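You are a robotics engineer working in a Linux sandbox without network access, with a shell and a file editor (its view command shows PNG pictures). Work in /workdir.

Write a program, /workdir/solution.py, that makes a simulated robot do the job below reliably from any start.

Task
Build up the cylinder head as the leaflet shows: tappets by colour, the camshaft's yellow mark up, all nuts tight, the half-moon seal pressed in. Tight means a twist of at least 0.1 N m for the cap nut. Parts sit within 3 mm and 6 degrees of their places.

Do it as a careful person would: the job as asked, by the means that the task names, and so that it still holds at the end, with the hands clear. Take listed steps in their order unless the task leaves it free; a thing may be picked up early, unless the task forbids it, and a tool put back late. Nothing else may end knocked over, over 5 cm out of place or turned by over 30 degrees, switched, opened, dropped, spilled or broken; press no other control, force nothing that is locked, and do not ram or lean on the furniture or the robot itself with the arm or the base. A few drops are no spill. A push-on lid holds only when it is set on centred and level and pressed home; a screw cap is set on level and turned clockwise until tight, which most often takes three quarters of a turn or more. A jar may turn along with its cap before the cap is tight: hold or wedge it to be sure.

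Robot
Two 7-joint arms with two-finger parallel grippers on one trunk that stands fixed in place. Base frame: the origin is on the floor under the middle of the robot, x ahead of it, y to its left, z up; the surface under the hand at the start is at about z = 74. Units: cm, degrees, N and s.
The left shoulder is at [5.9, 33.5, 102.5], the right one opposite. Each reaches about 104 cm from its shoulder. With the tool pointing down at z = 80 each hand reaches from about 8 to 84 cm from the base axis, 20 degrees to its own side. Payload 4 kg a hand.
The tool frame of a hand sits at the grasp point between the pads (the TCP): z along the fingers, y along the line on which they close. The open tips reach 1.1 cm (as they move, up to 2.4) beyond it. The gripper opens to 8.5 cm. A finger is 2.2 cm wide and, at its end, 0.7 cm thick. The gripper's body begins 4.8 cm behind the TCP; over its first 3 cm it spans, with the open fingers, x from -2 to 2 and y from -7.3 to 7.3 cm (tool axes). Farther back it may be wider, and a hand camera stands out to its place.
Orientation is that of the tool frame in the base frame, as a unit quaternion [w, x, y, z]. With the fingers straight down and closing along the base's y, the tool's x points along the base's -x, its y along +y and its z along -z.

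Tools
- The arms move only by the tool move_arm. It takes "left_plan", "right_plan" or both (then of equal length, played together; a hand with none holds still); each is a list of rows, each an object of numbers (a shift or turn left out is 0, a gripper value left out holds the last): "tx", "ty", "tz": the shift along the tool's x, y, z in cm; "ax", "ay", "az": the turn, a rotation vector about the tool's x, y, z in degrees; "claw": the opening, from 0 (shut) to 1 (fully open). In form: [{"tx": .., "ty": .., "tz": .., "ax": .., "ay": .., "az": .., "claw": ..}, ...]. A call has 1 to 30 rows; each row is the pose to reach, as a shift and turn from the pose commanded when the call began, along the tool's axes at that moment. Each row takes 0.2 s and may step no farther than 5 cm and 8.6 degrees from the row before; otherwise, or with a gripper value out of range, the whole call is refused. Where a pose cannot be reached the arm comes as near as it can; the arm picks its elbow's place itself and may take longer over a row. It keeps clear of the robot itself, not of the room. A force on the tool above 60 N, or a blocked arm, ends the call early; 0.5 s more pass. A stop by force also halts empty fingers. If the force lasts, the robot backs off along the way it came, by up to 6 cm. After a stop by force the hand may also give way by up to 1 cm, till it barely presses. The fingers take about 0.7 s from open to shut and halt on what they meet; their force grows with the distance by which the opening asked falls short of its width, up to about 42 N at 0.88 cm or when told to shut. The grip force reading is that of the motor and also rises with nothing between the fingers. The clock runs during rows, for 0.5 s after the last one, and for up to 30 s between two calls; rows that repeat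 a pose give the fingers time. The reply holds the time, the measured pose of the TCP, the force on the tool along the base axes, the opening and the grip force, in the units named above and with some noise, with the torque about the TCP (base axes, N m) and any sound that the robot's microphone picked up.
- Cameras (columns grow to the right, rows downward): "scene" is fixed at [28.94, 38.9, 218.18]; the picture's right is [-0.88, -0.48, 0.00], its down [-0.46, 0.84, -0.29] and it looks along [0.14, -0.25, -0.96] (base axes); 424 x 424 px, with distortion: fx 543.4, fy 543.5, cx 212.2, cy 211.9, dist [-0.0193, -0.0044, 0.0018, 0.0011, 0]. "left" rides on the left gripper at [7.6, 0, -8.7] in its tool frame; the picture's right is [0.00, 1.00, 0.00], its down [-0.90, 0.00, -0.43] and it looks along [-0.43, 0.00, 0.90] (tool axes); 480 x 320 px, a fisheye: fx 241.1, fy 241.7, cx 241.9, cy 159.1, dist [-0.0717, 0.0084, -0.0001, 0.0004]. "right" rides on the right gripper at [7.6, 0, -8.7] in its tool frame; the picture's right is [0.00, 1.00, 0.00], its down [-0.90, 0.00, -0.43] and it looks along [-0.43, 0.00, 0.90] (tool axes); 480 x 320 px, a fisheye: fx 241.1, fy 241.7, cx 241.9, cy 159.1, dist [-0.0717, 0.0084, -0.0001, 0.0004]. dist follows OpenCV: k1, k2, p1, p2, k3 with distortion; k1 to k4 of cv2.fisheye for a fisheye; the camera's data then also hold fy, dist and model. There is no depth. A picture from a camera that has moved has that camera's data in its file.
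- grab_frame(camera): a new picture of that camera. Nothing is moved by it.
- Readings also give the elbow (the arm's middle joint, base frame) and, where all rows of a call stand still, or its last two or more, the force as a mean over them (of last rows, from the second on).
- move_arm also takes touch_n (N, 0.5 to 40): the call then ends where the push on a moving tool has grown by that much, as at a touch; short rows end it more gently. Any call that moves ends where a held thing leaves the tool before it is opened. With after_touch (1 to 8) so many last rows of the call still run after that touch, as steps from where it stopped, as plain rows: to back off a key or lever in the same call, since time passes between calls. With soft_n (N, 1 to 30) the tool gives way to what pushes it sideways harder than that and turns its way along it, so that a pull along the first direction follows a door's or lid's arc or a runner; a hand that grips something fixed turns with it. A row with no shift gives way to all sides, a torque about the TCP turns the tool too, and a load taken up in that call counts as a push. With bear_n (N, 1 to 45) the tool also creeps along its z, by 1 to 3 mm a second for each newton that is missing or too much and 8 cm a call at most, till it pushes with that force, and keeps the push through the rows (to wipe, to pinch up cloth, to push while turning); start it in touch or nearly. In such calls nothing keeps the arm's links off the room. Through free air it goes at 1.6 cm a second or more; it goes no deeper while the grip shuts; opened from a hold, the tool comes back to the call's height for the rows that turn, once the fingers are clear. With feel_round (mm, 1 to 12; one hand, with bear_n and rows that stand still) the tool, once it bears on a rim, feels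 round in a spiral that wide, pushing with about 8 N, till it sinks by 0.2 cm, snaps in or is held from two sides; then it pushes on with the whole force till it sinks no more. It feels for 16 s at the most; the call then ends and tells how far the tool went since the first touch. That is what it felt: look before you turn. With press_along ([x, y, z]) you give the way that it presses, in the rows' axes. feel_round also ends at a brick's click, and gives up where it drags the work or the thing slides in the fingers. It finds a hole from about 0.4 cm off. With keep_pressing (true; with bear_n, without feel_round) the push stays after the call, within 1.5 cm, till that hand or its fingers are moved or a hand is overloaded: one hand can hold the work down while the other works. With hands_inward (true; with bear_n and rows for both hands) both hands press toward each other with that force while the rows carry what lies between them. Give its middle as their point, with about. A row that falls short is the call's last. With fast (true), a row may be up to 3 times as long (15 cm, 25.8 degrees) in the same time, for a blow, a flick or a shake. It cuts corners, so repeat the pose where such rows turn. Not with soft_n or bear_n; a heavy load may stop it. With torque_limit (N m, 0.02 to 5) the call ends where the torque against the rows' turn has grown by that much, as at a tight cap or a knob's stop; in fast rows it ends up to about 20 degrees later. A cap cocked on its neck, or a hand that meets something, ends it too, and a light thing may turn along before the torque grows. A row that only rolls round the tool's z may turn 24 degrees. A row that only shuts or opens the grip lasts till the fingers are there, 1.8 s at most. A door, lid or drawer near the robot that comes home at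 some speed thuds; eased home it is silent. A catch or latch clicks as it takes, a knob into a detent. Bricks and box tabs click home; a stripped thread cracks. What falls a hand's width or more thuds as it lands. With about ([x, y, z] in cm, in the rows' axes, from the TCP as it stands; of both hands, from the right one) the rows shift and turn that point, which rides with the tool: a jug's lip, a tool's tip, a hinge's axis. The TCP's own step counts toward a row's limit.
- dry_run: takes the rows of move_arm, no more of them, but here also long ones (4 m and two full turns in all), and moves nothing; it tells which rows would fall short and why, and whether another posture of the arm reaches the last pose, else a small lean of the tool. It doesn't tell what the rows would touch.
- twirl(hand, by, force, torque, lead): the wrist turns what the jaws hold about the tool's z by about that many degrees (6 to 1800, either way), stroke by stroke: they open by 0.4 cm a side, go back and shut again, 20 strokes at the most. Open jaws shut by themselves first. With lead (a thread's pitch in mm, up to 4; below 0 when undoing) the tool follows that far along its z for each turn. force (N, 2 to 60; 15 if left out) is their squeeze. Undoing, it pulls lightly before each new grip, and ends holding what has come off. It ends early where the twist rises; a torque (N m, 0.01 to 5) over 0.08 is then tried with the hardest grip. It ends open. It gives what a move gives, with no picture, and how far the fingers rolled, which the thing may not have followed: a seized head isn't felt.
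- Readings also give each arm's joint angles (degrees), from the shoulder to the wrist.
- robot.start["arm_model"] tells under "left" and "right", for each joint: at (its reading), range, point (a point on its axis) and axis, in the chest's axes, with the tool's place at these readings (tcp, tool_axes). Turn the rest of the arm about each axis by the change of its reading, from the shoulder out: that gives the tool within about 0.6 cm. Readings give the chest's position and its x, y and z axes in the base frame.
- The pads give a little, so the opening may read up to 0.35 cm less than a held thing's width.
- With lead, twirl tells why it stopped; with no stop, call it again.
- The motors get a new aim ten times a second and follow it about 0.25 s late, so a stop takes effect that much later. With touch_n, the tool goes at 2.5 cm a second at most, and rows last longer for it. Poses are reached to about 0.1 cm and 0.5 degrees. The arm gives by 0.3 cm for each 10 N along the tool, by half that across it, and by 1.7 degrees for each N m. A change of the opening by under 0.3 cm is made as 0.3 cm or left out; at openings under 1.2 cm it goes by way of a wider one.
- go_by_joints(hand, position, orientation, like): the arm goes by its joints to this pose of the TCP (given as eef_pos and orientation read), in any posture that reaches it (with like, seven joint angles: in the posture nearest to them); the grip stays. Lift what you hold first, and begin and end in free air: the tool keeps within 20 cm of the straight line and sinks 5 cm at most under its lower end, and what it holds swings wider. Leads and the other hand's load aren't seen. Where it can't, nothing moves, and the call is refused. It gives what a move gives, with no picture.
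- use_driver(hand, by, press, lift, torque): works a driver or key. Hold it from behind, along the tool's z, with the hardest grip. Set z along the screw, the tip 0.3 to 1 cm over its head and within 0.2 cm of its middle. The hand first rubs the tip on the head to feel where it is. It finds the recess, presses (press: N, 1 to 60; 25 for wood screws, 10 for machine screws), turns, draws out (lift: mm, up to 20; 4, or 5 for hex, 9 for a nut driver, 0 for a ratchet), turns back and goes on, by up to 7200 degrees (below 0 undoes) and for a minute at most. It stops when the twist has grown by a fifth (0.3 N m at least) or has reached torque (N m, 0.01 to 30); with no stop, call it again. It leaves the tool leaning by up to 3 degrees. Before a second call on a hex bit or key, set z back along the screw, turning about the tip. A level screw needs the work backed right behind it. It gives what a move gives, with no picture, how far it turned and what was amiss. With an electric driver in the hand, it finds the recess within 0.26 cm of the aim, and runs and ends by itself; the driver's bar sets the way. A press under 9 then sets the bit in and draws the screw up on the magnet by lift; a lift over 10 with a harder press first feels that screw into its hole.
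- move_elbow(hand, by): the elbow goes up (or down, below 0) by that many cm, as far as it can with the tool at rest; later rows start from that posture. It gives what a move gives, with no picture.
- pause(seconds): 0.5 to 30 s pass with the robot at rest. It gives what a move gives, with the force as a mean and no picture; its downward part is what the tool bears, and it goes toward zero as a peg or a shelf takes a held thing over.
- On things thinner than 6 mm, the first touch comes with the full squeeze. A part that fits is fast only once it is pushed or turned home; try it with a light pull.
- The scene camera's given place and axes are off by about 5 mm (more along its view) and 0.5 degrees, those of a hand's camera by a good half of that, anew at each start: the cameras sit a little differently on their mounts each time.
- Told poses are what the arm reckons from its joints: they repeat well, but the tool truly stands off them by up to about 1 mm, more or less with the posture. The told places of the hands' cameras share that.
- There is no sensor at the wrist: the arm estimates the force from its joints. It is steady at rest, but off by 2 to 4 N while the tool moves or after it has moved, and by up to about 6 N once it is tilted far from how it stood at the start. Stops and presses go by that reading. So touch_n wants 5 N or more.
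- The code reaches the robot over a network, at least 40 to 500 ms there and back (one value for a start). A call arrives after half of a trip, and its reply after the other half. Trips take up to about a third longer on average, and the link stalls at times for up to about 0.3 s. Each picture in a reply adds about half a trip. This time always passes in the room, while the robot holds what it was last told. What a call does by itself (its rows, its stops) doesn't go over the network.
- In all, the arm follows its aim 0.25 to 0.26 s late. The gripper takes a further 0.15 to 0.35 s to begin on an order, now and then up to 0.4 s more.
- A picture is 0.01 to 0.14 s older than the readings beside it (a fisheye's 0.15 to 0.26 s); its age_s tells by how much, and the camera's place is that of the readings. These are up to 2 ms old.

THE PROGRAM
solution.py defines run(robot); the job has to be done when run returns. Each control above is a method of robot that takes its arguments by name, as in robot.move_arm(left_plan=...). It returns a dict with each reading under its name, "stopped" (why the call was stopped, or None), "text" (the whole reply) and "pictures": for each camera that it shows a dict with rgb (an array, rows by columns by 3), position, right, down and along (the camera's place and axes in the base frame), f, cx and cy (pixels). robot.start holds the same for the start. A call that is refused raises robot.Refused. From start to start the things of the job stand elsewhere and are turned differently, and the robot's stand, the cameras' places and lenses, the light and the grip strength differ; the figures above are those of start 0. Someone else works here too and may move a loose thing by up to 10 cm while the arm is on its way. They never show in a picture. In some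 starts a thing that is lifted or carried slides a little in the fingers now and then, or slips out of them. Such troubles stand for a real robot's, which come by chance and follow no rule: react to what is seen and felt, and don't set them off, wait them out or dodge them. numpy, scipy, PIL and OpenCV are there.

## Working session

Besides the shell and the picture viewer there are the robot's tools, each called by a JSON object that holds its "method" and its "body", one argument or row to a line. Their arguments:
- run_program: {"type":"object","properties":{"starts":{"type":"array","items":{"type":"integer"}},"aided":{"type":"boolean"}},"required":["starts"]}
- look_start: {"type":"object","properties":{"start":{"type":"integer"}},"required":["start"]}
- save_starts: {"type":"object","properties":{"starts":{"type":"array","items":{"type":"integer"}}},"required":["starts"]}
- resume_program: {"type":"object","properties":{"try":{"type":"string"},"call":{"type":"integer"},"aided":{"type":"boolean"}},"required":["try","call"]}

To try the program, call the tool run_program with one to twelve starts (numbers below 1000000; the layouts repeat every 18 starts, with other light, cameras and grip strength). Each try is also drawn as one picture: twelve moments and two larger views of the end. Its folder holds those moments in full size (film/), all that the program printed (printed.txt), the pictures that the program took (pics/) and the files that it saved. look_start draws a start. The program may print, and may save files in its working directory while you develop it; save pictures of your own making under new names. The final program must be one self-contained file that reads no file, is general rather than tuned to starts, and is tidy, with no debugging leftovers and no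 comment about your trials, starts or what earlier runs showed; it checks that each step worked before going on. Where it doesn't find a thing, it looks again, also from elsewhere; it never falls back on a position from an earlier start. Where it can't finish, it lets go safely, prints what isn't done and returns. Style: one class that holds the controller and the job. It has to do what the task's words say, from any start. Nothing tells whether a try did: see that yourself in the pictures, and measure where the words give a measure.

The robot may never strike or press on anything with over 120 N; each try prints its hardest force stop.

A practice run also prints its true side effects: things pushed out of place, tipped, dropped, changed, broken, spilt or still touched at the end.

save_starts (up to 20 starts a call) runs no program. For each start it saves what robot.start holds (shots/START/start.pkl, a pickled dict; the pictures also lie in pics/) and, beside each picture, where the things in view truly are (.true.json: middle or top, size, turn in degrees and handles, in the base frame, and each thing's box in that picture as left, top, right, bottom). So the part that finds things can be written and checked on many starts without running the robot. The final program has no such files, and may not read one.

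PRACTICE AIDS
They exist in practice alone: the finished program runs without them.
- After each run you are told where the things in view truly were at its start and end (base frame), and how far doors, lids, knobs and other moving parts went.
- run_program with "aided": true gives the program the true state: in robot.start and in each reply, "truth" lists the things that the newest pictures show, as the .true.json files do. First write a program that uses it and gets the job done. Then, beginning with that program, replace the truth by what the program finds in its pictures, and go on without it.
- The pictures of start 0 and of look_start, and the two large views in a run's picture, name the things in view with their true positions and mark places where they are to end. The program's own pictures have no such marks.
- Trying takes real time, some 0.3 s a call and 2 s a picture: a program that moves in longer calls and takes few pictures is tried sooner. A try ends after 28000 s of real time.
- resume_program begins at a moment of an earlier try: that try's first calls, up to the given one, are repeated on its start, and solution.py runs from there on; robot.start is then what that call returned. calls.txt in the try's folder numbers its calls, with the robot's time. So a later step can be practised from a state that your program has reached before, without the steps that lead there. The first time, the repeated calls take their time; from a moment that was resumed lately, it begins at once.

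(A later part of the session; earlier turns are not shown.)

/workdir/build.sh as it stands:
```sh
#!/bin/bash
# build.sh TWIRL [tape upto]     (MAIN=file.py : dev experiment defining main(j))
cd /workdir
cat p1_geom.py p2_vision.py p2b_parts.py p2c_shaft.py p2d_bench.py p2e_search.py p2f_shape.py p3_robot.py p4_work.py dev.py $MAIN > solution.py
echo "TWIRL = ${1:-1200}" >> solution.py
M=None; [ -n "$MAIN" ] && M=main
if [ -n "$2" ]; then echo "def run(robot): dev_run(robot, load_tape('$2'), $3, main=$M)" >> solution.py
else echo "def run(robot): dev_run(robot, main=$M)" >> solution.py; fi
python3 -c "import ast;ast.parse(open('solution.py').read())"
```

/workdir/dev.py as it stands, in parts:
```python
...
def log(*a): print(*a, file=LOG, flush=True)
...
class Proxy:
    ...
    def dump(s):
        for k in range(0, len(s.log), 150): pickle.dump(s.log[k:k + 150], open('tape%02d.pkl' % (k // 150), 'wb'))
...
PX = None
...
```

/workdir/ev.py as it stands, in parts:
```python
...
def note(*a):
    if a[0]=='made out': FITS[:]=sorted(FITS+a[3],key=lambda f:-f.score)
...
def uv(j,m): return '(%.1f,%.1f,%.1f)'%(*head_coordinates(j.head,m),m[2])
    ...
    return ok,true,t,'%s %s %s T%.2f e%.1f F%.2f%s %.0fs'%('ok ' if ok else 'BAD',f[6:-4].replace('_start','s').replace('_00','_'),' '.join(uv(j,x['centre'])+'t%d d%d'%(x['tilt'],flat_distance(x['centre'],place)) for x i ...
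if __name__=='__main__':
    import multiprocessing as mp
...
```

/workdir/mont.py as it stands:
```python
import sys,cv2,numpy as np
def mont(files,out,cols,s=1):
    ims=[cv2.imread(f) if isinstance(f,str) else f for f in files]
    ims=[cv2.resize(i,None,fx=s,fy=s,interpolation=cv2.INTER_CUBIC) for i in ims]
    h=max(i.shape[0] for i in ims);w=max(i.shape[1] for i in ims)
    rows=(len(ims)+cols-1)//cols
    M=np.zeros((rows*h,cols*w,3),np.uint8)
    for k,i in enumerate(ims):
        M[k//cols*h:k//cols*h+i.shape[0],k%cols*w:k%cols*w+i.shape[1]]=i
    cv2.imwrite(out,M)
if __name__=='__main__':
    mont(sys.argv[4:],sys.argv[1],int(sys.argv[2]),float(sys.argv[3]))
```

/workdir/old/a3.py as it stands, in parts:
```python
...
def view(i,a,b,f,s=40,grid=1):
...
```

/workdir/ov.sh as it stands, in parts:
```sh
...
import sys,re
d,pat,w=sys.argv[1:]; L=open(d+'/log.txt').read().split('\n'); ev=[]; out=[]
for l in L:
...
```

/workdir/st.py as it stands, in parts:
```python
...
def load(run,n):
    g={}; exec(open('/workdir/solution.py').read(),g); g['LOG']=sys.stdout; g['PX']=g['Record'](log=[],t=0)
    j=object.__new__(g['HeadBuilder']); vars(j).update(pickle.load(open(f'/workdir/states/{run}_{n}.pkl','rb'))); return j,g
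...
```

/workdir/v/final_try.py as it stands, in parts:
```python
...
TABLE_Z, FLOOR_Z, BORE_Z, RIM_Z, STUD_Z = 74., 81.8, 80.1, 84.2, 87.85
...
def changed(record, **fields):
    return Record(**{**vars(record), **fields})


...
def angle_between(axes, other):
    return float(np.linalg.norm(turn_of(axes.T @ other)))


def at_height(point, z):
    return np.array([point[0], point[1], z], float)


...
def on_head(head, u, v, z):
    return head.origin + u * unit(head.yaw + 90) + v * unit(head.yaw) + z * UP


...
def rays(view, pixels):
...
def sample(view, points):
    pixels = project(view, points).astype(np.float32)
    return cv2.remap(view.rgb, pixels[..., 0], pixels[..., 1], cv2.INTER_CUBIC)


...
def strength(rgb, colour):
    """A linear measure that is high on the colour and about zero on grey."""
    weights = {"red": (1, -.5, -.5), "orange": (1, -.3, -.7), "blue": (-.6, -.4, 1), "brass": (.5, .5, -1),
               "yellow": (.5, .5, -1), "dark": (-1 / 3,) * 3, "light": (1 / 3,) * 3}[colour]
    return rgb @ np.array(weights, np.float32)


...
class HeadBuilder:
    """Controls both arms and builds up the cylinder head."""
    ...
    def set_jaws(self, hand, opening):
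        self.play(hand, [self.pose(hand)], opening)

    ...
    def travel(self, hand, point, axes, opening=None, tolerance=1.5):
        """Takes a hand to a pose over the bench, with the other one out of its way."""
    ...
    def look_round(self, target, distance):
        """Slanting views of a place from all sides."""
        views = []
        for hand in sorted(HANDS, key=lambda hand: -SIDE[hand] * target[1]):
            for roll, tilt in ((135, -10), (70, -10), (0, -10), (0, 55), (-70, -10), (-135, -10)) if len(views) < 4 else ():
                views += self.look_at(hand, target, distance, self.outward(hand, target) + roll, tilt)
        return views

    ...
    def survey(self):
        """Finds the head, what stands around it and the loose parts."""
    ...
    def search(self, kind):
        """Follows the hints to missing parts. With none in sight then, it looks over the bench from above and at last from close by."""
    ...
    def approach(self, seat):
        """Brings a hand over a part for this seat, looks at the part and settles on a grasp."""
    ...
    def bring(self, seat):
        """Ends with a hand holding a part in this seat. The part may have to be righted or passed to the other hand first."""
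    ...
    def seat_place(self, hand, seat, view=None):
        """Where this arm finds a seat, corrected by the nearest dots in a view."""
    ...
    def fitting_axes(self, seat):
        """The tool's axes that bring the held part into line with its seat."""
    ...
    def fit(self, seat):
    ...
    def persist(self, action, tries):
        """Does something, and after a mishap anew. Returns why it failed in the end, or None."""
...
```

```bash
cd /workdir && cat > gs.py <<'E'
# gs.py NNN kinds : outcome of each grasp of an examined part in the head
import sys,re,glob
for d in sorted(glob.glob('runs/%s_start%s'%(sys.argv[1],sys.argv[3] if len(sys.argv)>3 else '*'))):
    L=open(d+'/log.txt').read().split('\n'); tr=None; cur=None
    for l in L:
        m=re.search(r'#(\d+) TRUTH (\[.*?\]\]|\[\]) (.*)',l)
        if m: tr=m
        m=re.search(r'^\[\d+-(\d+) .*approach.*?\{(\w+) \{(\w+) \[[-\d.]+,[-\d.]+,([\d.]+)\].*score=.*(grip\(.*?\)).*room=([-\d.]+).*manner=([a-z ]+)',l)
        if m and re.search(sys.argv[2],m.group(3)) and float(m.group(4))>80:
            cur='%s #%s %s %s %s r%s %s:'%(d.split('start')[1],m.group(1),m.group(3),re.sub(r'\.0\b','',tr.group(3)).replace('[','').replace(']',''),m.group(5)[4:],m.group(6),m.group(7))
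            if 'drag' in cur: print(cur); cur=None
        elif cur:
            m=re.search(r'NOTE (met|opening) (.*)|!! call \d+ \w+ (.{30})',l)
            if m: cur+=' '+m.group(0)[5:]
            if re.search(r'\] pick ',l):
                if 'RAISED' in l or len(sys.argv)>4: print(cur,'FAIL' if 'RAISED' in l else 'ok')
                cur=None
E
python3 gs.py 023 'red|blue'; python3 gs.py 023 'red|blue' '*' all | grep -c 'ok$'; grep -h 'seated cap' runs/023*/log.txt runs/019*/log.txt | awk '{print $NF}' | tr '\n' ' '
```

```text
10 #135 red -12.4,-3.3,83.1,160,90,0,0.28 (-180,w0.0,c0.00) r1.19 drag:
10 #495 blue 11.6,0,82.9,159,136,0,0.33 (-120,w3.0,c0.15) r1.18 cramped: opening 0.0 3.0 FAIL
10 #862 red -12.4,-4.3,83.1,168,90,0,0.27 (-180,w0.0,c0.41) r1.05 drag:
10 #888 red -13.3,-4.2,83.1,169,90,0,0.26 (0,w3.6,c0.25) r-0.17 by feel: met [0.12,0.58,1.69] FAIL
10 #917 red -13.3,-4.2,83.1,168,90,0,0.29 (19,w3.8,c0.08) r-0.2 by feel: met [0.04,-0.27,1.35] FAIL
10 #943 red -13.4,-4.2,83.1,169,90,0,0.28 (-160,w3.8,c0.08) r-0.19 by feel: met [0.16,-0.2,1.31] FAIL
10 #971 red -13.3,-4.3,83.1,169,90,0,0.28 (160,w3.8,c0.34) r-0.2 by feel: met [0.09,-0.51,1.7] FAIL
10 #998 red -13.4,-4.2,83.1,169,90,0,0.29 (-36,w3.8,c0.23) r-0.2 by feel: met [-0.03,0.62,2.25] FAIL
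10 #1024 red -13.3,-4.2,83.1,168,90,0,0.29 (152,w4.0,c0.23) r-0.2 by feel: met [-0.55,0.41,1.64] FAIL
10 #1052 red -13.3,-4.2,83.1,168,90,0,0.28 (160,w3.6,c0.35) r-0.15 by feel: met [-0.17,0.21,0.66] FAIL
10 #1080 red -13.3,-4.2,83.1,168,90,0,0.28 (45,w2.9,c0.12) r-0.19 by feel: met [0.18,-0.04,0.87] FAIL
10 #1110 red -13.4,-4.2,83.1,169,90,0,0.3 (-29,w3.6,c0.51) r-0.15 by feel: met [-0.31,0.33,0.65] FAIL
10 #1137 red -13.3,-4.2,83.1,168,90,0,0.28 (130,w3.8,c0.25) r-0.19 by feel: ll 1141 move_arm stopped in row 2 (left hand):  FAIL
10 #1165 red -13.4,-4.2,83.1,171,90,0,0.28 (140,w3.3,c0.41) r-0.12 by feel: met [-0.68,0.29,1.05] FAIL
10 #1269 red -13.4,-4.2,83.1,169,90,0,0.28 (-36,w3.8,c0.36) r-0.19 by feel: met [-0.13,-0.66,1.67] FAIL
11 #113 red -11.5,-0.1,82.8,-31,142,0,0.33 (-122,w2.7,c0.17) r1.19 cramped: opening 0.0 2.7 FAIL
12 #414 blue 3,0.1,82.5,-23,141,0,0.3 (75,w3.3,c0.15) r1.16 cramped: opening 0.0 3.3 FAIL
12 #447 blue 2.8,0.3,82.5,-69,143,0,0.32 (-144,w1.9,c0.15) r1.17 cramped: ll 453 move_arm stopped in row 1 (left hand):  opening 0.0 1.9 FAIL
12 #478 blue 2.7,0.4,82.6,-84,139,0,0.28 (6,w1.7,c0.31) r1.2 cramped: opening 0.0 1.7 FAIL
15 #451 red -2.5,0.4,82.5,107,45,0,0.41 (-172,w2.1,c0.18) r0.9 cramped: opening 0.0 2.1 FAIL
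3 #251 red -11.3,-0.3,82.5,-109,38,0,0.41 (171,w2.9,c0.17) r1.2 cramped: ll 257 move_arm stopped in row 1 (right hand): opening 0.0 2.9 FAIL
3 #282 red -11.4,-0.3,82.5,-98,34,0,0.46 (-11,w2.3,c0.20) r1.2 cramped: opening 0.0 2.3 FAIL
3 #315 red -11.4,-0.3,82.5,-93,39,0,0.43 (173,w2.3,c0.18) r1.2 cramped: opening 0.0 2.3 FAIL
3 #345 red -11.4,-0.3,82.5,-86,36,0,0.44 (-18,w3.1,c0.17) r1.13 cramped: opening 0.0 3.1 FAIL
3 #380 red -11.4,-0.3,82.5,-95,34,0,0.46 (149,w1.8,c0.31) r0.63 cramped: opening 0.0 1.8 FAIL
3 #410 red -11.3,-0.3,82.5,-100,32,0,0.47 (-44,w2.6,c0.39) r0.47 cramped: opening 0.0 2.6 FAIL
3 #746 blue 6.3,3.9,83.3,-98,90,0,0.39 (179,w0.0,c0.16) r1.17 drag:
5 #120 red -11.5,-0.2,82.5,-66,29,0,0.49 (131,w2.8,c0.20) r1.12 cramped: opening 0.0 2.8 FAIL
5 #150 red -11.6,-0.2,82.5,-80,37,0,0.45 (-30,w2.5,c0.18) r1.18 cramped: opening 0.0 2.5 FAIL
5 #183 red -11.4,-0.3,82.5,-100,37,0,0.41 (-19,w3.2,c0.17) r1.16 cramped: opening 0.0 3.2 FAIL
5 #216 red -11.4,-0.3,82.4,-98,36,0,0.43 (167,w2.3,c0.20) r1.2 cramped: opening 0.0 2.3 FAIL
5 #248 red -11.4,-0.2,82.4,-100,33,0,0.44 (149,w1.8,c0.31) r0.85 cramped: opening 0.0 1.8 FAIL
5 #278 red -11.4,-0.3,82.5,-107,37,0,0.41 (-26,w3.1,c0.25) r1.08 cramped: opening 0.0 3.1 FAIL
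7 #307 blue -6.3,0.3,82.4,74,25,0,0.43 (-175,w3.5,c0.20) r1.13 cramped: opening 0.0 3.5 FAIL
7 #340 blue -6.3,0.3,82.5,77,26,0,0.46 (4,w3.5,c0.20) r1.2 cramped: ll 346 move_arm stopped in row 1 (left hand):  opening 0.0 3.5 FAIL
7 #371 blue -6.3,0.3,82.5,75,28,0,0.44 (-157,w3.3,c0.31) r0.99 cramped: ll 377 move_arm stopped in row 1 (left hand):  opening 0.0 3.3 FAIL
7 #404 blue -6.3,0.3,82.5,78,23,0,0.43 (9,w3.5,c0.18) r1.13 cramped: opening 0.0 3.5 FAIL
7 #434 blue -6.3,0.3,82.5,79,26,0,0.43 (162,w2.4,c0.31) r0.48 cramped: opening 0.0 2.4 FAIL
7 #467 blue -6.3,0.3,82.5,78,22,0,0.44 (-3,w3.0,c0.31) r0.9 cramped: opening 0.0 3.0 FAIL
7 #497 blue -6.3,0.3,82.5,75,23,0,0.44 (-159,w3.8,c0.20) r0.78 cramped: opening 0.0 3.8 FAIL
7 #530 blue -6.3,0.3,82.5,75,24,0,0.43 (19,w3.1,c0.20) r0.82 cramped: opening 0.0 3.1 FAIL
7 #560 blue -6.3,0.3,82.4,73,25,0,0.43 (-170,w3.5,c0.31) r1.2 cramped: ll 566 move_arm stopped in row 1 (left hand):  opening 0.0 3.5 FAIL
7 #595 blue -6.3,0.2,82.5,80,24,0,0.44 (24,w3.1,c0.31) r0.77 cramped: opening 0.0 3.1 FAIL
7 #801 blue -6.3,0.3,82.4,76,24,0,0.44 (-179,w3.5,c0.23) r0.79 cramped: opening 0.0 3.5 FAIL
7 #834 blue -6.3,0.3,82.4,72,23,0,0.44 (-3,w3.1,c0.31) r0.62 cramped: opening 0.0 3.1 FAIL
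7 #864 blue -6.3,0.3,82.5,81,21,0,0.46 (-155,w3.7,c0.31) r0.62 cramped: opening 0.0 3.7 FAIL
7 #897 blue -6.3,0.2,82.5,81,23,0,0.44 (162,w2.7,c0.31) r0.48 cramped: ll 903 move_arm stopped in row 1 (left hand):  opening 0.0 2.7 FAIL
7 #931 blue -6.3,0.3,82.5,83,19,0,0.45 (3,w3.4,c0.23) r0.67 cramped: opening 0.0 3.4 FAIL
7 #963 blue -6.3,0.2,82.5,77,24,0,0.44 (13,w2.6,c0.29) r0.88 cramped: opening 0.0 2.6 FAIL
7 #993 blue -6.3,0.3,82.4,76,23,0,0.44 (-166,w2.6,c0.29) r0.82 cramped: ll 999 move_arm stopped in row 1 (left hand):  opening 0.0 2.6 FAIL
7 #1025 blue -6.3,0.2,82.5,-5,0,0,0.48 (-75,w3.2,c0.29) r0.51 cramped: ll 1031 move_arm stopped in row 1 (left hand):  opening 0.0 3.2 FAIL
7 #1058 blue -6.2,-0.1,81.4,-60,0,0,0.43 (119,w3.3,c0.18) r-0.18 by feel: met [0.13,0.15,0.75] FAIL
7 #1085 blue -6.3,-0,81.4,-51,0,0,0.42 (-45,w3.3,c0.39) r-0.18 by feel: met [0.32,1.95,2.46] FAIL
7 #1114 blue -6.2,-0,81.4,116,0,0,0.43 (-14,w3.3,c0.39) r-0.19 by feel: ll 1119 move_arm stopped in row 2 (left hand):  met [-0.47,2.08,2.36] FAIL
7 #1274 blue -6.2,-0,81.4,67,0,0,0.43 (29,w3.3,c0.20) r-0.18 by feel: met [0.42,-0.58,2.56] FAIL
7 #1300 blue -6.2,-0,81.4,122,0,0,0.43 (150,w3.0,c0.55) r-0.11 by feel: met [-0.58,-2.16,2.29] FAIL
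7 #1328 blue -6.2,-0,81.4,68,0,0,0.43 (45,w3.3,c0.31) r-0.17 by feel: met [0.21,-0.18,1.79] FAIL
7 #1357 blue -6.3,-0.1,81.4,-105,0,0,0.43 (180,w3.2,c0.39) r-0.15 by feel: met [0.88,1.77,2.39] FAIL
7 #1383 blue -6.3,-0,81.4,123,0,0,0.42 (150,w3.0,c0.55) r-0.11 by feel: ll 1387 move_arm stopped in row 1 (left hand):  FAIL
7 #1411 blue -6.2,-0,81.4,17,0,0,0.43 (75,w3.0,c0.55) r-0.13 by feel: ll 1413 pause stopped (left hand): the force met [-0.59,-2.06,2.73] FAIL
7 #1438 blue -6.2,-0,81.4,-10,0,0,0.43 (-75,w3.0,c0.55) r-0.14 by feel: ll 1442 move_arm stopped in row 2 (left hand):  FAIL
7 #1464 blue -6.2,-0,81.4,69,0,0,0.42 (-135,w3.3,c0.31) r-0.17 by feel: met [0.29,-0.22,1.71] FAIL
7 #1491 blue -6.3,-0,81.4,-121,0,0,0.42 (14,w3.3,c0.39) r-0.15 by feel: met [0.84,1.81,2.25] FAIL
7 #1520 blue -6.3,-0,81.4,-100,0,0,0.43 (14,w3.0,c0.55) r-0.19 by feel: met [0.79,-1.65,2.5] FAIL
7 #1549 blue -6.2,-0,81.4,66,0,0,0.43 (-135,w3.3,c0.39) r-0.11 by feel: ll 1550 move_arm stopped in row 5 (left hand):  FAIL
34
0.27 0.09 0.37 0.39 0.31 0.32 0.37 0.34 0.11 0.38 0.39 0.38 0.33 0.3 0.34 0.04 0.38 0.35 0.17 0.33 0.4 0.39 0.21 0.37 0.38 0.37 0.34 0.35 0.34 0.35 0.38 
```

```bash
cd /workdir && cat > x_capdata.py <<'E'

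def main(j):
    j.survey(); rng = np.random.default_rng(int(j.head.origin[0] * 1000))
    seat = j.steps[1][0]; j.persist(lambda: j.fit(seat), 3); seat.done = True
    mid = on_head(j.head, 0, 0, FLOOR_Z + 1); out = []
    def shot():
        V = j.look_round(mid, 23)
        tr = {tuple(t['centre']): t for e in PX.log[-20:] for t in e[2].get('truth', []) if t['name'] == 'bearing cap'}
        out.append(([changed(v, rgb=v.rgb.astype(np.float16)) for v in V], list(tr.values())))
        pickle.dump((out, {k: v for k, v in vars(j).items() if k not in ('robot', 'reading')}), open('capdata.pkl', 'wb'))
    shot()
    for seat in j.steps[2]:
        def insert(seat):
            hold = j.held; axes = j.fitting_axes(seat); place = j.seat_place(hold.hand, seat)
            if rng.random() < .4: place = place + rng.uniform(-4, 4, 3)
            else: place = place + rng.uniform(-.15, .15, 3)
            z = rng.uniform(91.5, 95)
            j.travel(hold.hand, at_height(place, z) - axes @ hold.offset, axes); j.held = None
            j.set_jaws(hold.hand, 8.2); note('NOTE drop', z)
        j.insert = insert; j.search = lambda kind: None
        j.persist(lambda: j.bring(seat), 2); del j.insert, j.search
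        shot()
E
MAIN=x_capdata.py ./build.sh 60; cat cases.py; timeout 500 python3 cases.py 023 | tail -3
```

```text
# cases.py run : replays a run with its own solution.py and stores every make_out call in cases/
import sys,os,pickle,copy
run=sys.argv[1]; os.makedirs('/tmp/rp'+run,exist_ok=True); os.makedirs('/workdir/cases',exist_ok=True)
src=open(f'/workdir/runs/{run}/solution.py').read(); os.chdir('/tmp/rp'+run); RUN=run
exec(src)
T=load_tape(RUN); old=HeadBuilder.make_out; seen=set()
def mo(s,views,kind,place,radius):
    N={'red':'exhaust tappet','blue':'inlet tappet','cap':'bearing cap','nut':'cap nut','seal':'half-moon seal'}[kind]
    known=[middle_of(p) for p in s.listed(kind)+[s.part_at(x) for x in s.seats(True) if x.kind==kind]]
    key=(kind,radius,tuple(sorted({tuple(np.round(t['centre']))+(t['tilt']//10,) for e in PX.log[-20:] for t in e[2].get('truth',[]) if t['name']==N and flat_distance(t['centre'],place)<radius and all(np.linalg.norm(k-t['centre'])>.8 for k in known)})))
    if key not in seen:
        seen.add(key)
        tr={tuple(t['centre']):t for e in PX.log[-20:] for t in e[2].get('truth',[])}
        V=[changed(v,rgb=v.rgb.clip(0,255).astype(np.uint8)) for v in views]
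        st={k:copy.deepcopy(v) for k,v in vars(s).items() if k in('shoulder','head','head_for','holders','leaflet','loose','stuck')}
        st['steps']=[[changed(x,trouble=None) for x in step] for step in s.steps]
        pickle.dump((V,kind,place,radius,st,list(tr.values())),open(f'/workdir/cases/{RUN}_{len(PX.log):05d}_{kind}.pkl','wb'))
    return old(s,views,kind,place,radius)
HeadBuilder.make_out=mo
Proxy.dump=lambda s:0
class R: Refused=RuntimeError
dev_run(R(),T,10**9,main=globals().get('main'))
Traceback (most recent call last):
  File "/workdir/cases.py", line 4, in <module>
    src=open(f'/workdir/runs/{run}/solution.py').read(); os.chdir('/tmp/rp'+run); RUN=run
        ~~~~^^^^^^^^^^^^^^^^^^^^^^^^^^^^^^^^^^^^
FileNotFoundError: [Errno 2] No such file or directory: '/workdir/runs/023/solution.py'
```

{"method": "run_program", "body": {
  "starts": [19,20,22,24,27,31,34,47],
  "aided": true
}}

```text
start 19: the program ran to its end; ended at 416 s after 271 calls; force stops 0; side effects: none; picture: runs/024_start19/film.png
truly, at the start (base frame, cm): inlet tappet middle [49.1, 33.1, 76.1], turned -80.0 degrees; exhaust tappet middle [41.8, 37.4, 76.1], turned -80.0 degrees; inlet tappet middle [43.8, 26.5, 76.1], turned -80.0 degrees; exhaust tappet middle [65.8, 28.8, 75.3], turned -137.0 degrees; inlet tappet middle [52.7, 20.1, 75.3], turned 24.0 degrees; exhaust tappet middle [42.8, 32.0, 76.1], turned -80.0 degrees; camshaft middle [35.6, -0.1, 77.4], turned -80.0 degrees; bearing cap middle [76.4, -38.3, 75.0], turned 103.0 degrees; bearing cap middle [44.9, -44.9, 75.0], turned 106.0 degrees; bearing cap middle [54.8, -20.1, 75.0], turned 18.0 degrees; cap nut middle [58.9, -16.7, 74.7], turned -157.0 degrees; cap nut middle [40.5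, -24.4, 74.7], turned -129.0 degrees; cap nut middle [50.0, -25.2, 74.7], turned -67.0 degrees; cap nut middle [47.1, -32.7, 74.7], turned 105.0 degrees; cap nut middle [42.3, -32.8, 74.7], turned -89.0 degrees; cap nut middle [53.8, -34.6, 74.7], turned -147.0 degrees
truly, at the end (base frame, cm): inlet tappet middle [49.1, 33.1, 76.1], turned -80.0 degrees; exhaust tappet middle [41.8, 37.4, 76.1], turned -80.0 degrees; inlet tappet middle [43.8, 26.5, 76.1], turned -80.0 degrees; exhaust tappet middle [65.8, 28.8, 75.3], turned -137.0 degrees; exhaust tappet middle [42.8, 32.0, 76.1], turned -80.0 degrees; camshaft middle [51.3, 2.8, 84.2], turned -80.0 degrees; bearing cap middle [51.6, 1.2, 85.7], turned 86.0 degrees; bearing cap middle [51.6, -13.0, 84.3], turned 42.0 degrees; bearing cap middle [60.6, -26.8, 75.0], turned 95.0 degrees; cap nut middle [58.9, -16.7, 74.7], turned -157.0 degrees; cap nut middle [40.5, -24.4, 74.7], turned -129.0 degrees; cap nut middle [50.0, -25.2, 74.7], turned -67.0 degrees; cap nut middle [47.1, -32.7, 74.7], turned 105.0 degrees; cap nut middle [42.3, -32.8, 74.7], turned -89.0 degrees; cap nut middle [53.8, -34.6, 74.7], turned -147.0 degrees; half-moon seal middle [72.4, -45.7, 74.9], turned -141.0 degrees

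start 20: the program ran to its end; ended at 485 s after 246 calls; force stops 0; side effects: none; picture: runs/024_start20/film.png
truly, at the start (base frame, cm): inlet tappet middle [86.7, 22.5, 75.3], turned -53.0 degrees; exhaust tappet middle [63.7, 45.4, 75.3], turned -32.0 degrees; inlet tappet middle [63.1, 23.3, 76.1], turned -98.0 degrees; exhaust tappet middle [85.8, 41.2, 75.3], turned 84.0 degrees; inlet tappet middle [69.4, 22.4, 76.1], turned -98.0 degrees; exhaust tappet middle [63.9, 28.5, 76.1], turned -95.0 degrees; camshaft middle [47.1, 0.4, 77.4], turned -98.0 degrees; bearing cap middle [67.0, -26.0, 75.0], turned -90.0 degrees; bearing cap middle [69.1, -37.8, 75.0], turned 7.0 degrees; bearing cap middle [38.9, -38.3, 75.0], turned -7.0 degrees; cap nut middle [58.6, -21.7, 74.7], turned -95.0 degrees; cap nut middle [43.1, -22.6, 74.7], turned 117.0 degrees; cap nut middle [60.8, -29.8, 74.7], turned -131.0 degrees; cap nut middle [48.1, -20.8, 74.7], turned 105.0 degrees; cap nut middle [48.9, -37.0, 74.7], turned -141.0 degrees; cap nut middle [50.3, -45.4, 74.7], turned -90.0 degrees
truly, at the end (base frame, cm): inlet tappet middle [86.7, 22.5, 75.3], turned -53.0 degrees; exhaust tappet middle [63.7, 45.4, 75.3], turned -32.0 degrees; inlet tappet middle [63.1, 23.3, 76.1], turned -98.0 degrees; exhaust tappet middle [85.8, 41.2, 75.3], turned 84.0 degrees; inlet tappet middle [69.4, 22.4, 76.1], turned -98.0 degrees; exhaust tappet middle [63.9, 28.5, 76.1], turned -95.0 degrees; camshaft middle [62.9, -1.7, 84.2], turned -98.0 degrees; bearing cap middle [51.1, 17.1, 75.0], turned -132.0 degrees; bearing cap middle [57.5, -9.6, 85.6], turned -19.0 degrees; bearing cap middle [57.7, -17.5, 85.2], turned 68.0 degrees; cap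 nut middle [58.6, -21.7, 74.7], turned -95.0 degrees; cap nut middle [43.1, -22.6, 74.7], turned 117.0 degrees; cap nut middle [60.8, -29.8, 74.7], turned -131.0 degrees; cap nut middle [48.1, -20.8, 74.7], turned 105.0 degrees; cap nut middle [48.9, -37.0, 74.7], turned -141.0 degrees; cap nut middle [50.3, -45.4, 74.7], turned -90.0 degrees

start 22: the program ran to its end; ended at 440 s after 269 calls; force stops 0; side effects: none; picture: runs/024_start22/film.png
truly, at the start (base frame, cm): inlet tappet middle [64.6, 34.9, 75.3], turned 156.0 degrees; exhaust tappet middle [48.9, 42.0, 75.3], turned -152.0 degrees; inlet tappet middle [47.6, 24.2, 76.1], turned -88.0 degrees; exhaust tappet middle [50.3, 47.5, 75.3], turned -76.0 degrees; inlet tappet middle [67.3, 12.6, 75.3], turned -125.0 degrees; exhaust tappet middle [47.1, 29.7, 76.1], turned -84.0 degrees; camshaft middle [37.4, -1.7, 77.4], turned -84.0 degrees; bearing cap middle [69.4, -10.9, 75.0], turned 14.0 degrees; bearing cap middle [65.8, 1.9, 75.0], turned 142.0 degrees; bearing cap middle [63.0, -19.8, 75.0], turned -38.0 degrees; cap nut middle [46.3, -21.6, 74.7], turned -33.0 degrees; cap nut middle [38.2, -20.4, 74.7], turned 77.0 degrees; cap nut middle [49.9, -34.6, 74.7], turned -50.0 degrees; cap nut middle [37.6, -35.0, 74.7], turned -45.0 degrees; cap nut middle [66.5, -34.8, 74.7], turned -19.0 degrees; cap nut middle [54.0, -52.1, 74.7], turned -16.0 degrees
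truly, at the end (base frame, cm): inlet tappet middle [64.6, 34.9, 75.3], turned 156.0 degrees; exhaust tappet middle [48.9, 42.0, 75.3], turned -152.0 degrees; inlet tappet middle [47.6, 24.2, 76.1], turned -88.0 degrees; exhaust tappet middle [50.3, 47.5, 75.3], turned -76.0 degrees; inlet tappet middle [67.3, 12.6, 75.3], turned -125.0 degrees; exhaust tappet middle [47.1, 29.7, 76.1], turned -84.0 degrees; camshaft middle [53.3, -0.2, 84.2], turned -84.0 degrees; bearing cap middle [60.7, -28.0, 74.9], turned -150.0 degrees; bearing cap middle [52.7, 6.4, 85.2], turned 95.0 degrees; bearing cap middle [53.6, -2.3, 85.2], turned -85.0 degrees; cap nut middle [46.3, -21.6, 74.7], turned -33.0 degrees; cap nut middle [38.2, -20.4, 74.7], turned 77.0 degrees; cap nut middle [49.9, -34.6, 74.7], turned -50.0 degrees; cap nut middle [37.6, -35.0, 74.7], turned -45.0 degrees; cap nut middle [66.5, -34.8, 74.7], turned -19.0 degrees; cap nut middle [54.0, -52.1, 74.7], turned -16.0 degrees

start 24: the program ran to its end; ended at 371 s after 251 calls; force stops 0; side effects: none; picture: runs/024_start24/film.png
truly, at the start (base frame, cm): inlet tappet middle [52.8, 24.3, 76.1], turned -85.0 degrees; exhaust tappet middle [35.6, 24.1, 75.3], turned -86.0 degrees; inlet tappet middle [47.0, 18.2, 76.1], turned -85.0 degrees; exhaust tappet middle [52.3, 29.8, 76.1], turned -85.0 degrees; inlet tappet middle [40.8, 13.2, 75.3], turned -110.0 degrees; exhaust tappet middle [46.5, 23.7, 76.1], turned -85.0 degrees; camshaft middle [36.5, -7.6, 77.4], turned -85.0 degrees; bearing cap middle [69.1, -38.9, 75.0], turned 89.0 degrees; bearing cap middle [66.0, -31.6, 75.0], turned -174.0 degrees; bearing cap middle [63.9, -21.7, 75.0], turned -4.0 degrees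; cap nut middle [56.1, -26.6, 74.7], turned -90.0 degrees; cap nut middle [52.1, -29.7, 74.7], turned 131.0 degrees; cap nut middle [56.3, -31.2, 74.7], turned -63.0 degrees; cap nut middle [43.9, -33.3, 74.7], turned -50.0 degrees; cap nut middle [47.3, -41.0, 74.7], turned 78.0 degrees; cap nut middle [49.8, -34.5, 74.7], turned 171.0 degrees
truly, at the end (base frame, cm): inlet tappet middle [52.8, 24.3, 76.1], turned -85.0 degrees; exhaust tappet middle [35.6, 24.1, 75.3], turned -86.0 degrees; inlet tappet middle [47.0, 18.2, 76.1], turned -85.0 degrees; exhaust tappet middle [52.3, 29.8, 76.1], turned -85.0 degrees; inlet tappet middle [40.8, 13.2, 75.3], turned -110.0 degrees; exhaust tappet middle [46.5, 23.7, 76.1], turned -85.0 degrees; camshaft middle [52.4, -6.2, 84.2], turned -85.0 degrees; bearing cap middle [55.8, -19.1, 84.9], turned -10.0 degrees; bearing cap middle [53.6, -10.1, 86.0], turned -107.0 degrees; bearing cap middle [52.0, -1.9, 86.1], turned 96.0 degrees; cap nut middle [56.1, -26.6, 74.7], turned -90.0 degrees; cap nut middle [52.1, -29.7, 74.7], turned 131.0 degrees; cap nut middle [56.3, -31.2, 74.7], turned -63.0 degrees; cap nut middle [43.9, -33.3, 74.7], turned -50.0 degrees; cap nut middle [47.3, -41.0, 74.7], turned 78.0 degrees; cap nut middle [49.8, -34.5, 74.7], turned 171.0 degrees

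start 27: the program ran to its end; ended at 437 s after 251 calls; force stops 0; side effects: none; picture: runs/024_start27/film.png
truly, at the start (base frame, cm): inlet tappet middle [64.7, 16.8, 76.1], turned -100.0 degrees; exhaust tappet middle [49.6, 22.6, 75.3], turned 104.0 degrees; inlet tappet middle [57.4, 12.5, 76.1], turned -100.0 degrees; exhaust tappet middle [65.7, 22.2, 76.1], turned -100.0 degrees; inlet tappet middle [63.7, 11.4, 76.1], turned -100.0 degrees; exhaust tappet middle [58.5, 17.9, 76.1], turned -104.0 degrees; camshaft middle [40.5, -9.6, 77.4], turned -100.0 degrees; bearing cap middle [67.9, -24.8, 75.0], turned 163.0 degrees; bearing cap middle [38.3, -39.5, 75.0], turned 84.0 degrees; bearing cap middle [63.0, -42.4, 75.0], turned 11.0 degrees; cap nut middle [55.2, -33.3, 74.7], turned -69.0 degrees; cap nut middle [45.7, -31.8, 74.7], turned 1.0 degrees; cap nut middle [42.3, -35.9, 74.7], turned 88.0 degrees; cap nut middle [50.9, -36.8, 74.7], turned -31.0 degrees; cap nut middle [49.3, -41.8, 74.7], turned -102.0 degrees; cap nut middle [45.3, -42.7, 74.7], turned 152.0 degrees
truly, at the end (base frame, cm): inlet tappet middle [64.7, 16.8, 76.1], turned -100.0 degrees; exhaust tappet middle [49.6, 22.6, 75.3], turned 104.0 degrees; inlet tappet middle [57.4, 12.5, 76.1], turned -100.0 degrees; exhaust tappet middle [65.7, 22.2, 76.1], turned -100.0 degrees; inlet tappet middle [63.7, 11.4, 76.1], turned -100.0 degrees; exhaust tappet middle [58.5, 17.9, 76.1], turned -104.0 degrees; camshaft middle [56.2, -12.5, 84.2], turned -100.0 degrees; bearing cap middle [66.9, 5.0, 74.9], turned 113.0 degrees; bearing cap middle [55.8, -14.6, 85.2], turned -100.0 degrees; bearing cap middle [51.2, -25.1, 84.8], turned 131.0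 degrees; cap nut middle [55.2, -33.3, 74.7], turned -69.0 degrees; cap nut middle [45.7, -31.8, 74.7], turned 1.0 degrees; cap nut middle [42.3, -35.9, 74.7], turned 88.0 degrees; cap nut middle [50.9, -36.8, 74.7], turned -31.0 degrees; cap nut middle [49.3, -41.8, 74.7], turned -102.0 degrees; cap nut middle [45.3, -42.7, 74.7], turned 152.0 degrees

start 31: the program ran to its end; ended at 359 s after 233 calls; force stops 0; side effects: none; picture: runs/024_start31/film.png
truly, at the start (base frame, cm): inlet tappet middle [69.4, 25.9, 75.3], turned 123.0 degrees; exhaust tappet middle [44.0, 33.3, 75.3], turned -46.0 degrees; inlet tappet middle [54.5, 21.1, 76.1], turned -95.0 degrees; exhaust tappet middle [65.7, 42.4, 75.3], turned -143.0 degrees; inlet tappet middle [60.9, 20.6, 76.1], turned -95.0 degrees; exhaust tappet middle [54.9, 26.6, 76.1], turned -95.0 degrees; camshaft middle [39.8, -2.6, 77.4], turned -95.0 degrees; bearing cap middle [70.9, -12.3, 75.0], turned 142.0 degrees; bearing cap middle [71.1, -42.5, 75.0], turned 18.0 degrees; bearing cap middle [37.1, -43.4, 75.0], turned -115.0 degrees; cap nut middle [52.0, -25.9, 74.7], turned 43.0 degrees; cap nut middle [41.6, -24.9, 74.7], turned 179.0 degrees; cap nut middle [59.9, -26.0, 74.7], turned -6.0 degrees; cap nut middle [38.3, -32.2, 74.7], turned 24.0 degrees; cap nut middle [45.1, -27.6, 74.7], turned -71.0 degrees; cap nut middle [55.6, -31.5, 74.7], turned 98.0 degrees
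truly, at the end (base frame, cm): inlet tappet middle [69.4, 25.9, 75.3], turned 123.0 degrees; exhaust tappet middle [44.0, 33.3, 75.3], turned -46.0 degrees; inlet tappet middle [54.5, 21.1, 76.1], turned -95.0 degrees; exhaust tappet middle [65.7, 42.4, 75.3], turned -143.0 degrees; inlet tappet middle [60.9, 20.6, 76.1], turned -95.0 degrees; exhaust tappet middle [54.9, 26.6, 76.1], turned -95.0 degrees; camshaft middle [55.8, -3.9, 84.2], turned -95.0 degrees; bearing cap middle [70.9, -12.2, 75.0], turned 140.0 degrees; bearing cap middle [57.2, -13.9, 85.8], turned 149.0 degrees; bearing cap middle [55.6, -6.1, 85.2], turned -94.0 degrees; cap nut middle [52.0, -25.9, 74.7], turned 43.0 degrees; cap nut middle [41.6, -24.9, 74.7], turned 179.0 degrees; cap nut middle [59.9, -26.0, 74.7], turned -6.0 degrees; cap nut middle [38.3, -32.2, 74.7], turned 24.0 degrees; cap nut middle [45.1, -27.6, 74.7], turned -71.0 degrees; cap nut middle [55.6, -31.5, 74.7], turned 98.0 degrees

start 34: the program ran to its end; ended at 385 s after 245 calls; force stops 0; side effects: none; picture: runs/024_start34/film.png
truly, at the start (base frame, cm): inlet tappet middle [69.1, 21.4, 75.3], turned -128.0 degrees; exhaust tappet middle [52.6, 34.6, 76.1], turned -82.0 degrees; inlet tappet middle [52.1, 23.9, 76.1], turned -92.0 degrees; exhaust tappet middle [66.1, 36.5, 75.3], turned 63.0 degrees; inlet tappet middle [52.4, 14.8, 75.3], turned 170.0 degrees; exhaust tappet middle [58.4, 29.2, 76.1], turned -93.0 degrees; camshaft middle [38.7, -0.5, 77.4], turned -92.0 degrees; bearing cap middle [71.8, -28.9, 75.0], turned 133.0 degrees; bearing cap middle [37.2, -25.8, 75.0], turned 179.0 degrees; bearing cap middle [67.1, -17.9, 75.0], turned -113.0 degrees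; cap nut middle [44.3, -9.4, 74.7], turned 68.0 degrees; cap nut middle [46.5, -19.0, 74.7], turned 154.0 degrees; cap nut middle [53.9, -25.0, 74.7], turned -137.0 degrees; cap nut middle [46.0, -35.0, 74.7], turned 135.0 degrees; cap nut middle [49.1, -28.3, 74.7], turned -20.0 degrees; cap nut middle [31.7, -36.3, 74.7], turned 78.0 degrees
truly, at the end (base frame, cm): inlet tappet middle [69.1, 21.4, 75.3], turned -128.0 degrees; exhaust tappet middle [52.6, 34.6, 76.1], turned -82.0 degrees; inlet tappet middle [52.1, 23.9, 76.1], turned -92.0 degrees; exhaust tappet middle [66.1, 36.5, 75.3], turned 63.0 degrees; inlet tappet middle [52.4, 14.8, 75.3], turned 170.0 degrees; exhaust tappet middle [58.4, 29.2, 76.1], turned -93.0 degrees; camshaft middle [54.7, -0.9, 84.2], turned -92.0 degrees; bearing cap middle [54.5, -2.5, 85.7], turned -78.0 degrees; bearing cap middle [56.6, -13.2, 85.8], turned 178.0 degrees; bearing cap middle [56.2, 7.8, 87.1], turned 28.0 degrees; cap nut middle [44.3, -9.4, 74.7], turned 68.0 degrees; cap nut middle [53.9, -25.0, 74.7], turned -137.0 degrees; cap nut middle [46.0, -35.0, 74.7], turned 135.0 degrees; cap nut middle [49.1, -28.3, 74.7], turned -20.0 degrees; cap nut middle [31.7, -36.3, 74.7], turned 78.0 degrees; half-moon seal middle [50.5, -43.6, 75.9], turned -92.0 degrees

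start 47: the program ran to its end; ended at 325 s after 216 calls; force stops 0; side effects: none; picture: runs/024_start47/film.png
truly, at the start (base frame, cm): inlet tappet middle [68.1, 13.9, 76.1], turned -98.0 degrees; exhaust tappet middle [44.2, 18.3, 75.3], turned -165.0 degrees; inlet tappet middle [51.4, 0.9, 75.3], turned -58.0 degrees; exhaust tappet middle [68.9, 19.4, 76.1], turned -98.0 degrees; inlet tappet middle [83.9, -2.8, 75.3], turned 32.0 degrees; exhaust tappet middle [61.8, 14.5, 76.1], turned -96.0 degrees; camshaft middle [38.9, -23.6, 75.9], turned -89.0 degrees; bearing cap middle [37.5, -48.3, 75.0], turned 4.0 degrees; bearing cap middle [58.6, -63.5, 75.0], turned 153.0 degrees; cap nut middle [64.9, -37.5, 74.7], turned 78.0 degrees; cap nut middle [57.4, -38.2, 74.7], turned -51.0 degrees; cap nut middle [50.7, -40.6, 74.7], turned -1.0 degrees; cap nut middle [61.4, -43.1, 74.7], turned -83.0 degrees; cap nut middle [50.2, -48.7, 74.7], turned 71.0 degrees; cap nut middle [45.4, -53.5, 74.7], turned 104.0 degrees; half-moon seal middle [56.9, -52.1, 74.9], turned 37.0 degrees
truly, at the end (base frame, cm): inlet tappet middle [68.1, 13.9, 76.1], turned -98.0 degrees; exhaust tappet middle [44.2, 18.3, 75.3], turned -165.0 degrees; inlet tappet middle [51.4, 0.9, 75.3], turned -58.0 degrees; exhaust tappet middle [68.9, 19.4, 76.1], turned -98.0 degrees; inlet tappet middle [83.9, -2.8, 75.3], turned 32.0 degrees; exhaust tappet middle [61.8, 14.5, 76.1], turned -96.0 degrees; camshaft middle [60.7, -15.6, 84.2], turned -98.0 degrees; bearing cap middle [69.6, -16.0, 75.0], turned -4.0 degrees; bearing cap middle [60.3, -17.8, 85.2], turned 82.0 degrees; bearing cap middle [59.1, -26.5, 85.2], turned -98.0 degrees; cap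 nut middle [64.9, -37.5, 74.7], turned 78.0 degrees; cap nut middle [57.4, -38.2, 74.7], turned -51.0 degrees; cap nut middle [50.7, -40.6, 74.7], turned -1.0 degrees; cap nut middle [61.4, -43.1, 74.7], turned -83.0 degrees; cap nut middle [50.2, -48.7, 74.7], turned 71.0 degrees; cap nut middle [45.4, -53.5, 74.7], turned 104.0 degrees
```

```bash
cd /workdir; cat > cd.py <<'E'
from ev import *
def capcases():
    for f in sorted(glob.glob('runs/024_start*/capdata.pkl')):
        out,st=pickle.load(open(f,'rb'))
        for k in range(1,len(out)):
            j=HeadBuilder.__new__(HeadBuilder); vars(j).update(st); j.loose=[p for p in j.loose if p.kind!='cap']
            B,A=([changed(v,rgb=v.rgb.astype(np.float32)) for v in out[i][0]] for i in (k-1,k))
            new=[t for t in out[k][1] if all(np.linalg.norm(np.array(t['centre'])-o['centre'])>.3 for o in out[k-1][1])]
            yield f.split('/')[1][9:]+':%d'%k,j,B,A,new
if __name__=='__main__':
    from mont import mont
    ims=[]
    for name,j,B,A,new in capcases():
        if len(sys.argv)<2: print(name,[uv(j,t['centre'])+'t%d'%t['tilt'] for t in new],len(A),'%.2f %.2f'%(max(np.linalg.norm(a.place-b.place) for a,b in zip(A,B)),max(angle_between(a.axes,b.axes) for a,b in zip(A,B))))
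        elif name in sys.argv[1:]:
            for a,b in list(zip(A,B))[:3]:
                d=np.abs(gaussian_filter(np.log(a.rgb.mean(2)+25)-np.log(b.rgb.mean(2)+25),.8))
                ims+=[a.rgb[...,::-1].clip(0,255).astype(np.uint8),np.dstack([(d*1000).clip(0,255).astype(np.uint8)]*3)]
    if ims: mont(ims,'v/m.png',2,1)
E
OMP_NUM_THREADS=1 python3 cd.py; python3 cd.py 24:1
```

```text
19:1 ['(-13.3,-2.6,84.3)t152'] 6 0.16 0.50
19:2 ['(0.7,-0.1,85.7)t2'] 6 0.21 0.59
19:3 ['(-28.5,3.8,75.0)t0'] 6 0.15 0.52
20:1 ['(-14.1,-3.1,85.2)t24'] 6 0.50 0.55
20:2 ['(-6.3,-4.4,85.6)t88'] 6 0.19 0.58
20:3 ['(19.3,-14.3,75.0)t0'] 6 0.30 0.50
22:1 ['(-12.6,1.0,93.3)t0', '(-26.4,4.6,75.0)t96', '(-26.3,4.7,74.9)t90'] 6 0.17 0.64
22:2 ['(-0.0,0.0,92.0)t0', '(-0.0,0.1,85.2)t0'] 6 0.19 0.66
22:3 ['(8.7,0.1,85.2)t0'] 6 0.13 0.49
24:1 ['(-11.2,1.2,91.3)t0', '(-11.0,2.2,84.9)t107'] 6 0.10 0.72
24:2 ['(-1.8,0.8,86.0)t47'] 6 0.20 0.47
24:3 ['(6.5,-0.0,93.9)t0', '(6.5,-0.0,86.1)t2'] 6 0.12 0.61
27:1 ['(-10.9,-2.7,91.8)t1', '(-11.1,-2.6,84.8)t36'] 6 0.27 0.82
27:2 ['(0.1,-0.1,91.4)t0', '(0.0,0.0,85.2)t0'] 6 0.20 0.78
27:3 ['(21.3,7.5,74.9)t90'] 6 0.16 0.69
31:1 ['(-8.7,0.1,91.4)t0', '(-7.4,1.2,86.2)t82', '(-7.7,2.2,85.8)t78'] 6 0.19 0.46
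31:2 ['(-0.1,-0.0,85.2)t0'] 6 0.13 0.53
31:3 [] 6 0.10 0.59
34:1 ['(-8.7,-0.6,93.9)t0', '(-9.9,2.3,85.8)t92'] 6 0.13 0.48
34:2 ['(0.1,0.1,93.2)t0', '(0.7,-0.1,85.7)t4'] 6 0.10 0.54
34:3 ['(8.9,-0.2,93.3)t0', '(11.0,1.3,87.1)t5'] 6 0.13 0.68
47:1 ['(-8.8,0.1,85.2)t0'] 6 0.26 0.69
47:2 ['(-0.0,0.0,85.2)t0'] 6 0.14 0.46
47:3 [] 6 0.11 0.63
```

View /workdir/v/m.png

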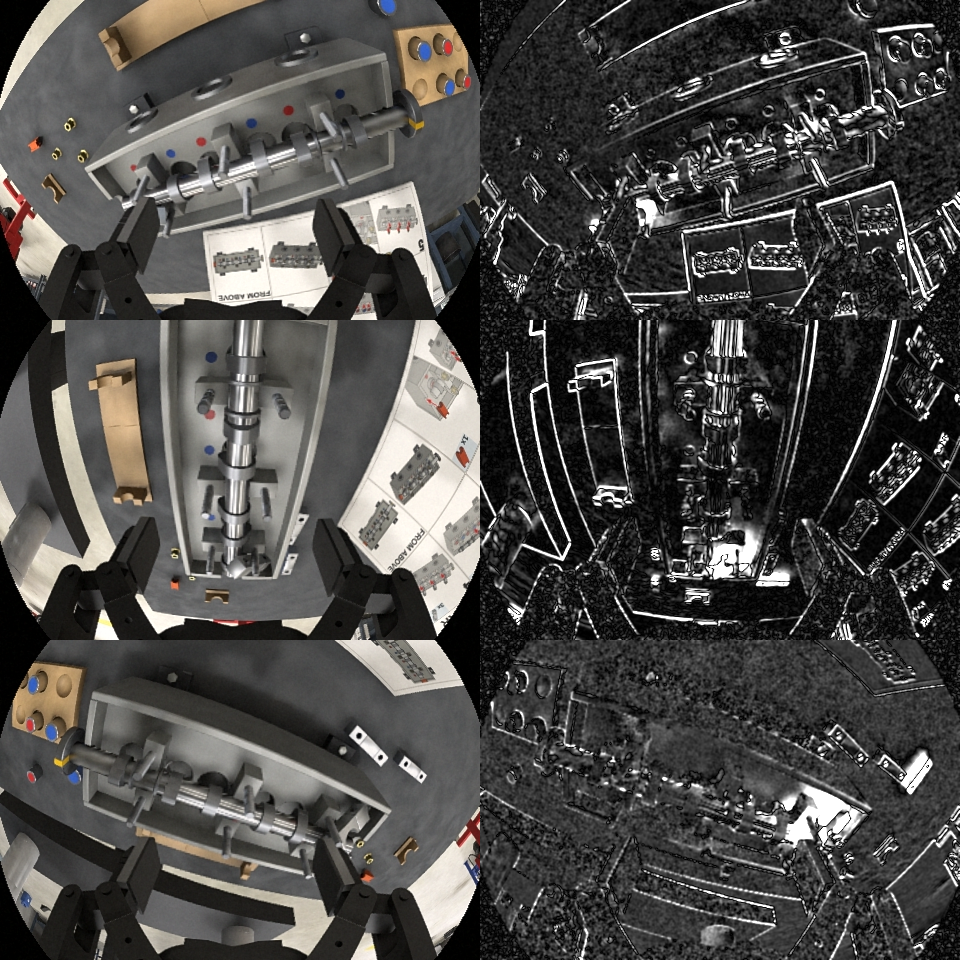

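```bash
cd /workdir && cat > cd2.py <<'E'
from cd import *
from mont import mont
def warp(view, earlier):
    pixels = np.dstack(np.indices(view.rgb.shape[:2])[::-1])
    way = rays(view, pixels)
    return changed(view, rgb=sample(earlier, view.place + way * ((view.place[2] - RIM_Z) / np.maximum(-way[..., 2:], .2))))
def masks(view, earlier):
    then = warp(view, earlier); k3=np.ones((3,3))
    a, b = (gaussian_filter(np.log(strength(v.rgb, "light").clip(0) + 25), .7) for v in (view, then))
    gap = np.max([a - cv2.dilate(b,k3), cv2.erode(b,k3) - a, b - cv2.dilate(a,k3), cv2.erode(a,k3) - b], 0)
    A = np.clip(cv2.dilate(gap,k3) / .06 - .3, 0, 1)
    (ax,ay),(bx,by)=np.gradient(a),np.gradient(b)
    num=gaussian_filter((ax-bx)**2+(ay-by)**2,1.); den=gaussian_filter(ax**2+ay**2+bx**2+by**2,1.)+.0004
    B=np.clip(2.5*num/den-.35,0,1)
    return A,B
if __name__=='__main__':
    ims=[]
    for name,j,B,A,new in capcases():
        if name in sys.argv[1:]:
            for a,b in list(zip(A,B))[:4]:
                ims+=[a.rgb[...,::-1].clip(0,255).astype(np.uint8)]+[np.dstack([(m*255).astype(np.uint8)]*3) for m in masks(a,b)]
    mont([i[20:290,40:440] for i in ims],'v/m.png',3,1)
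E
OMP_NUM_THREADS=1 python3 cd2.py 24:2
```

```text
(no output)
```

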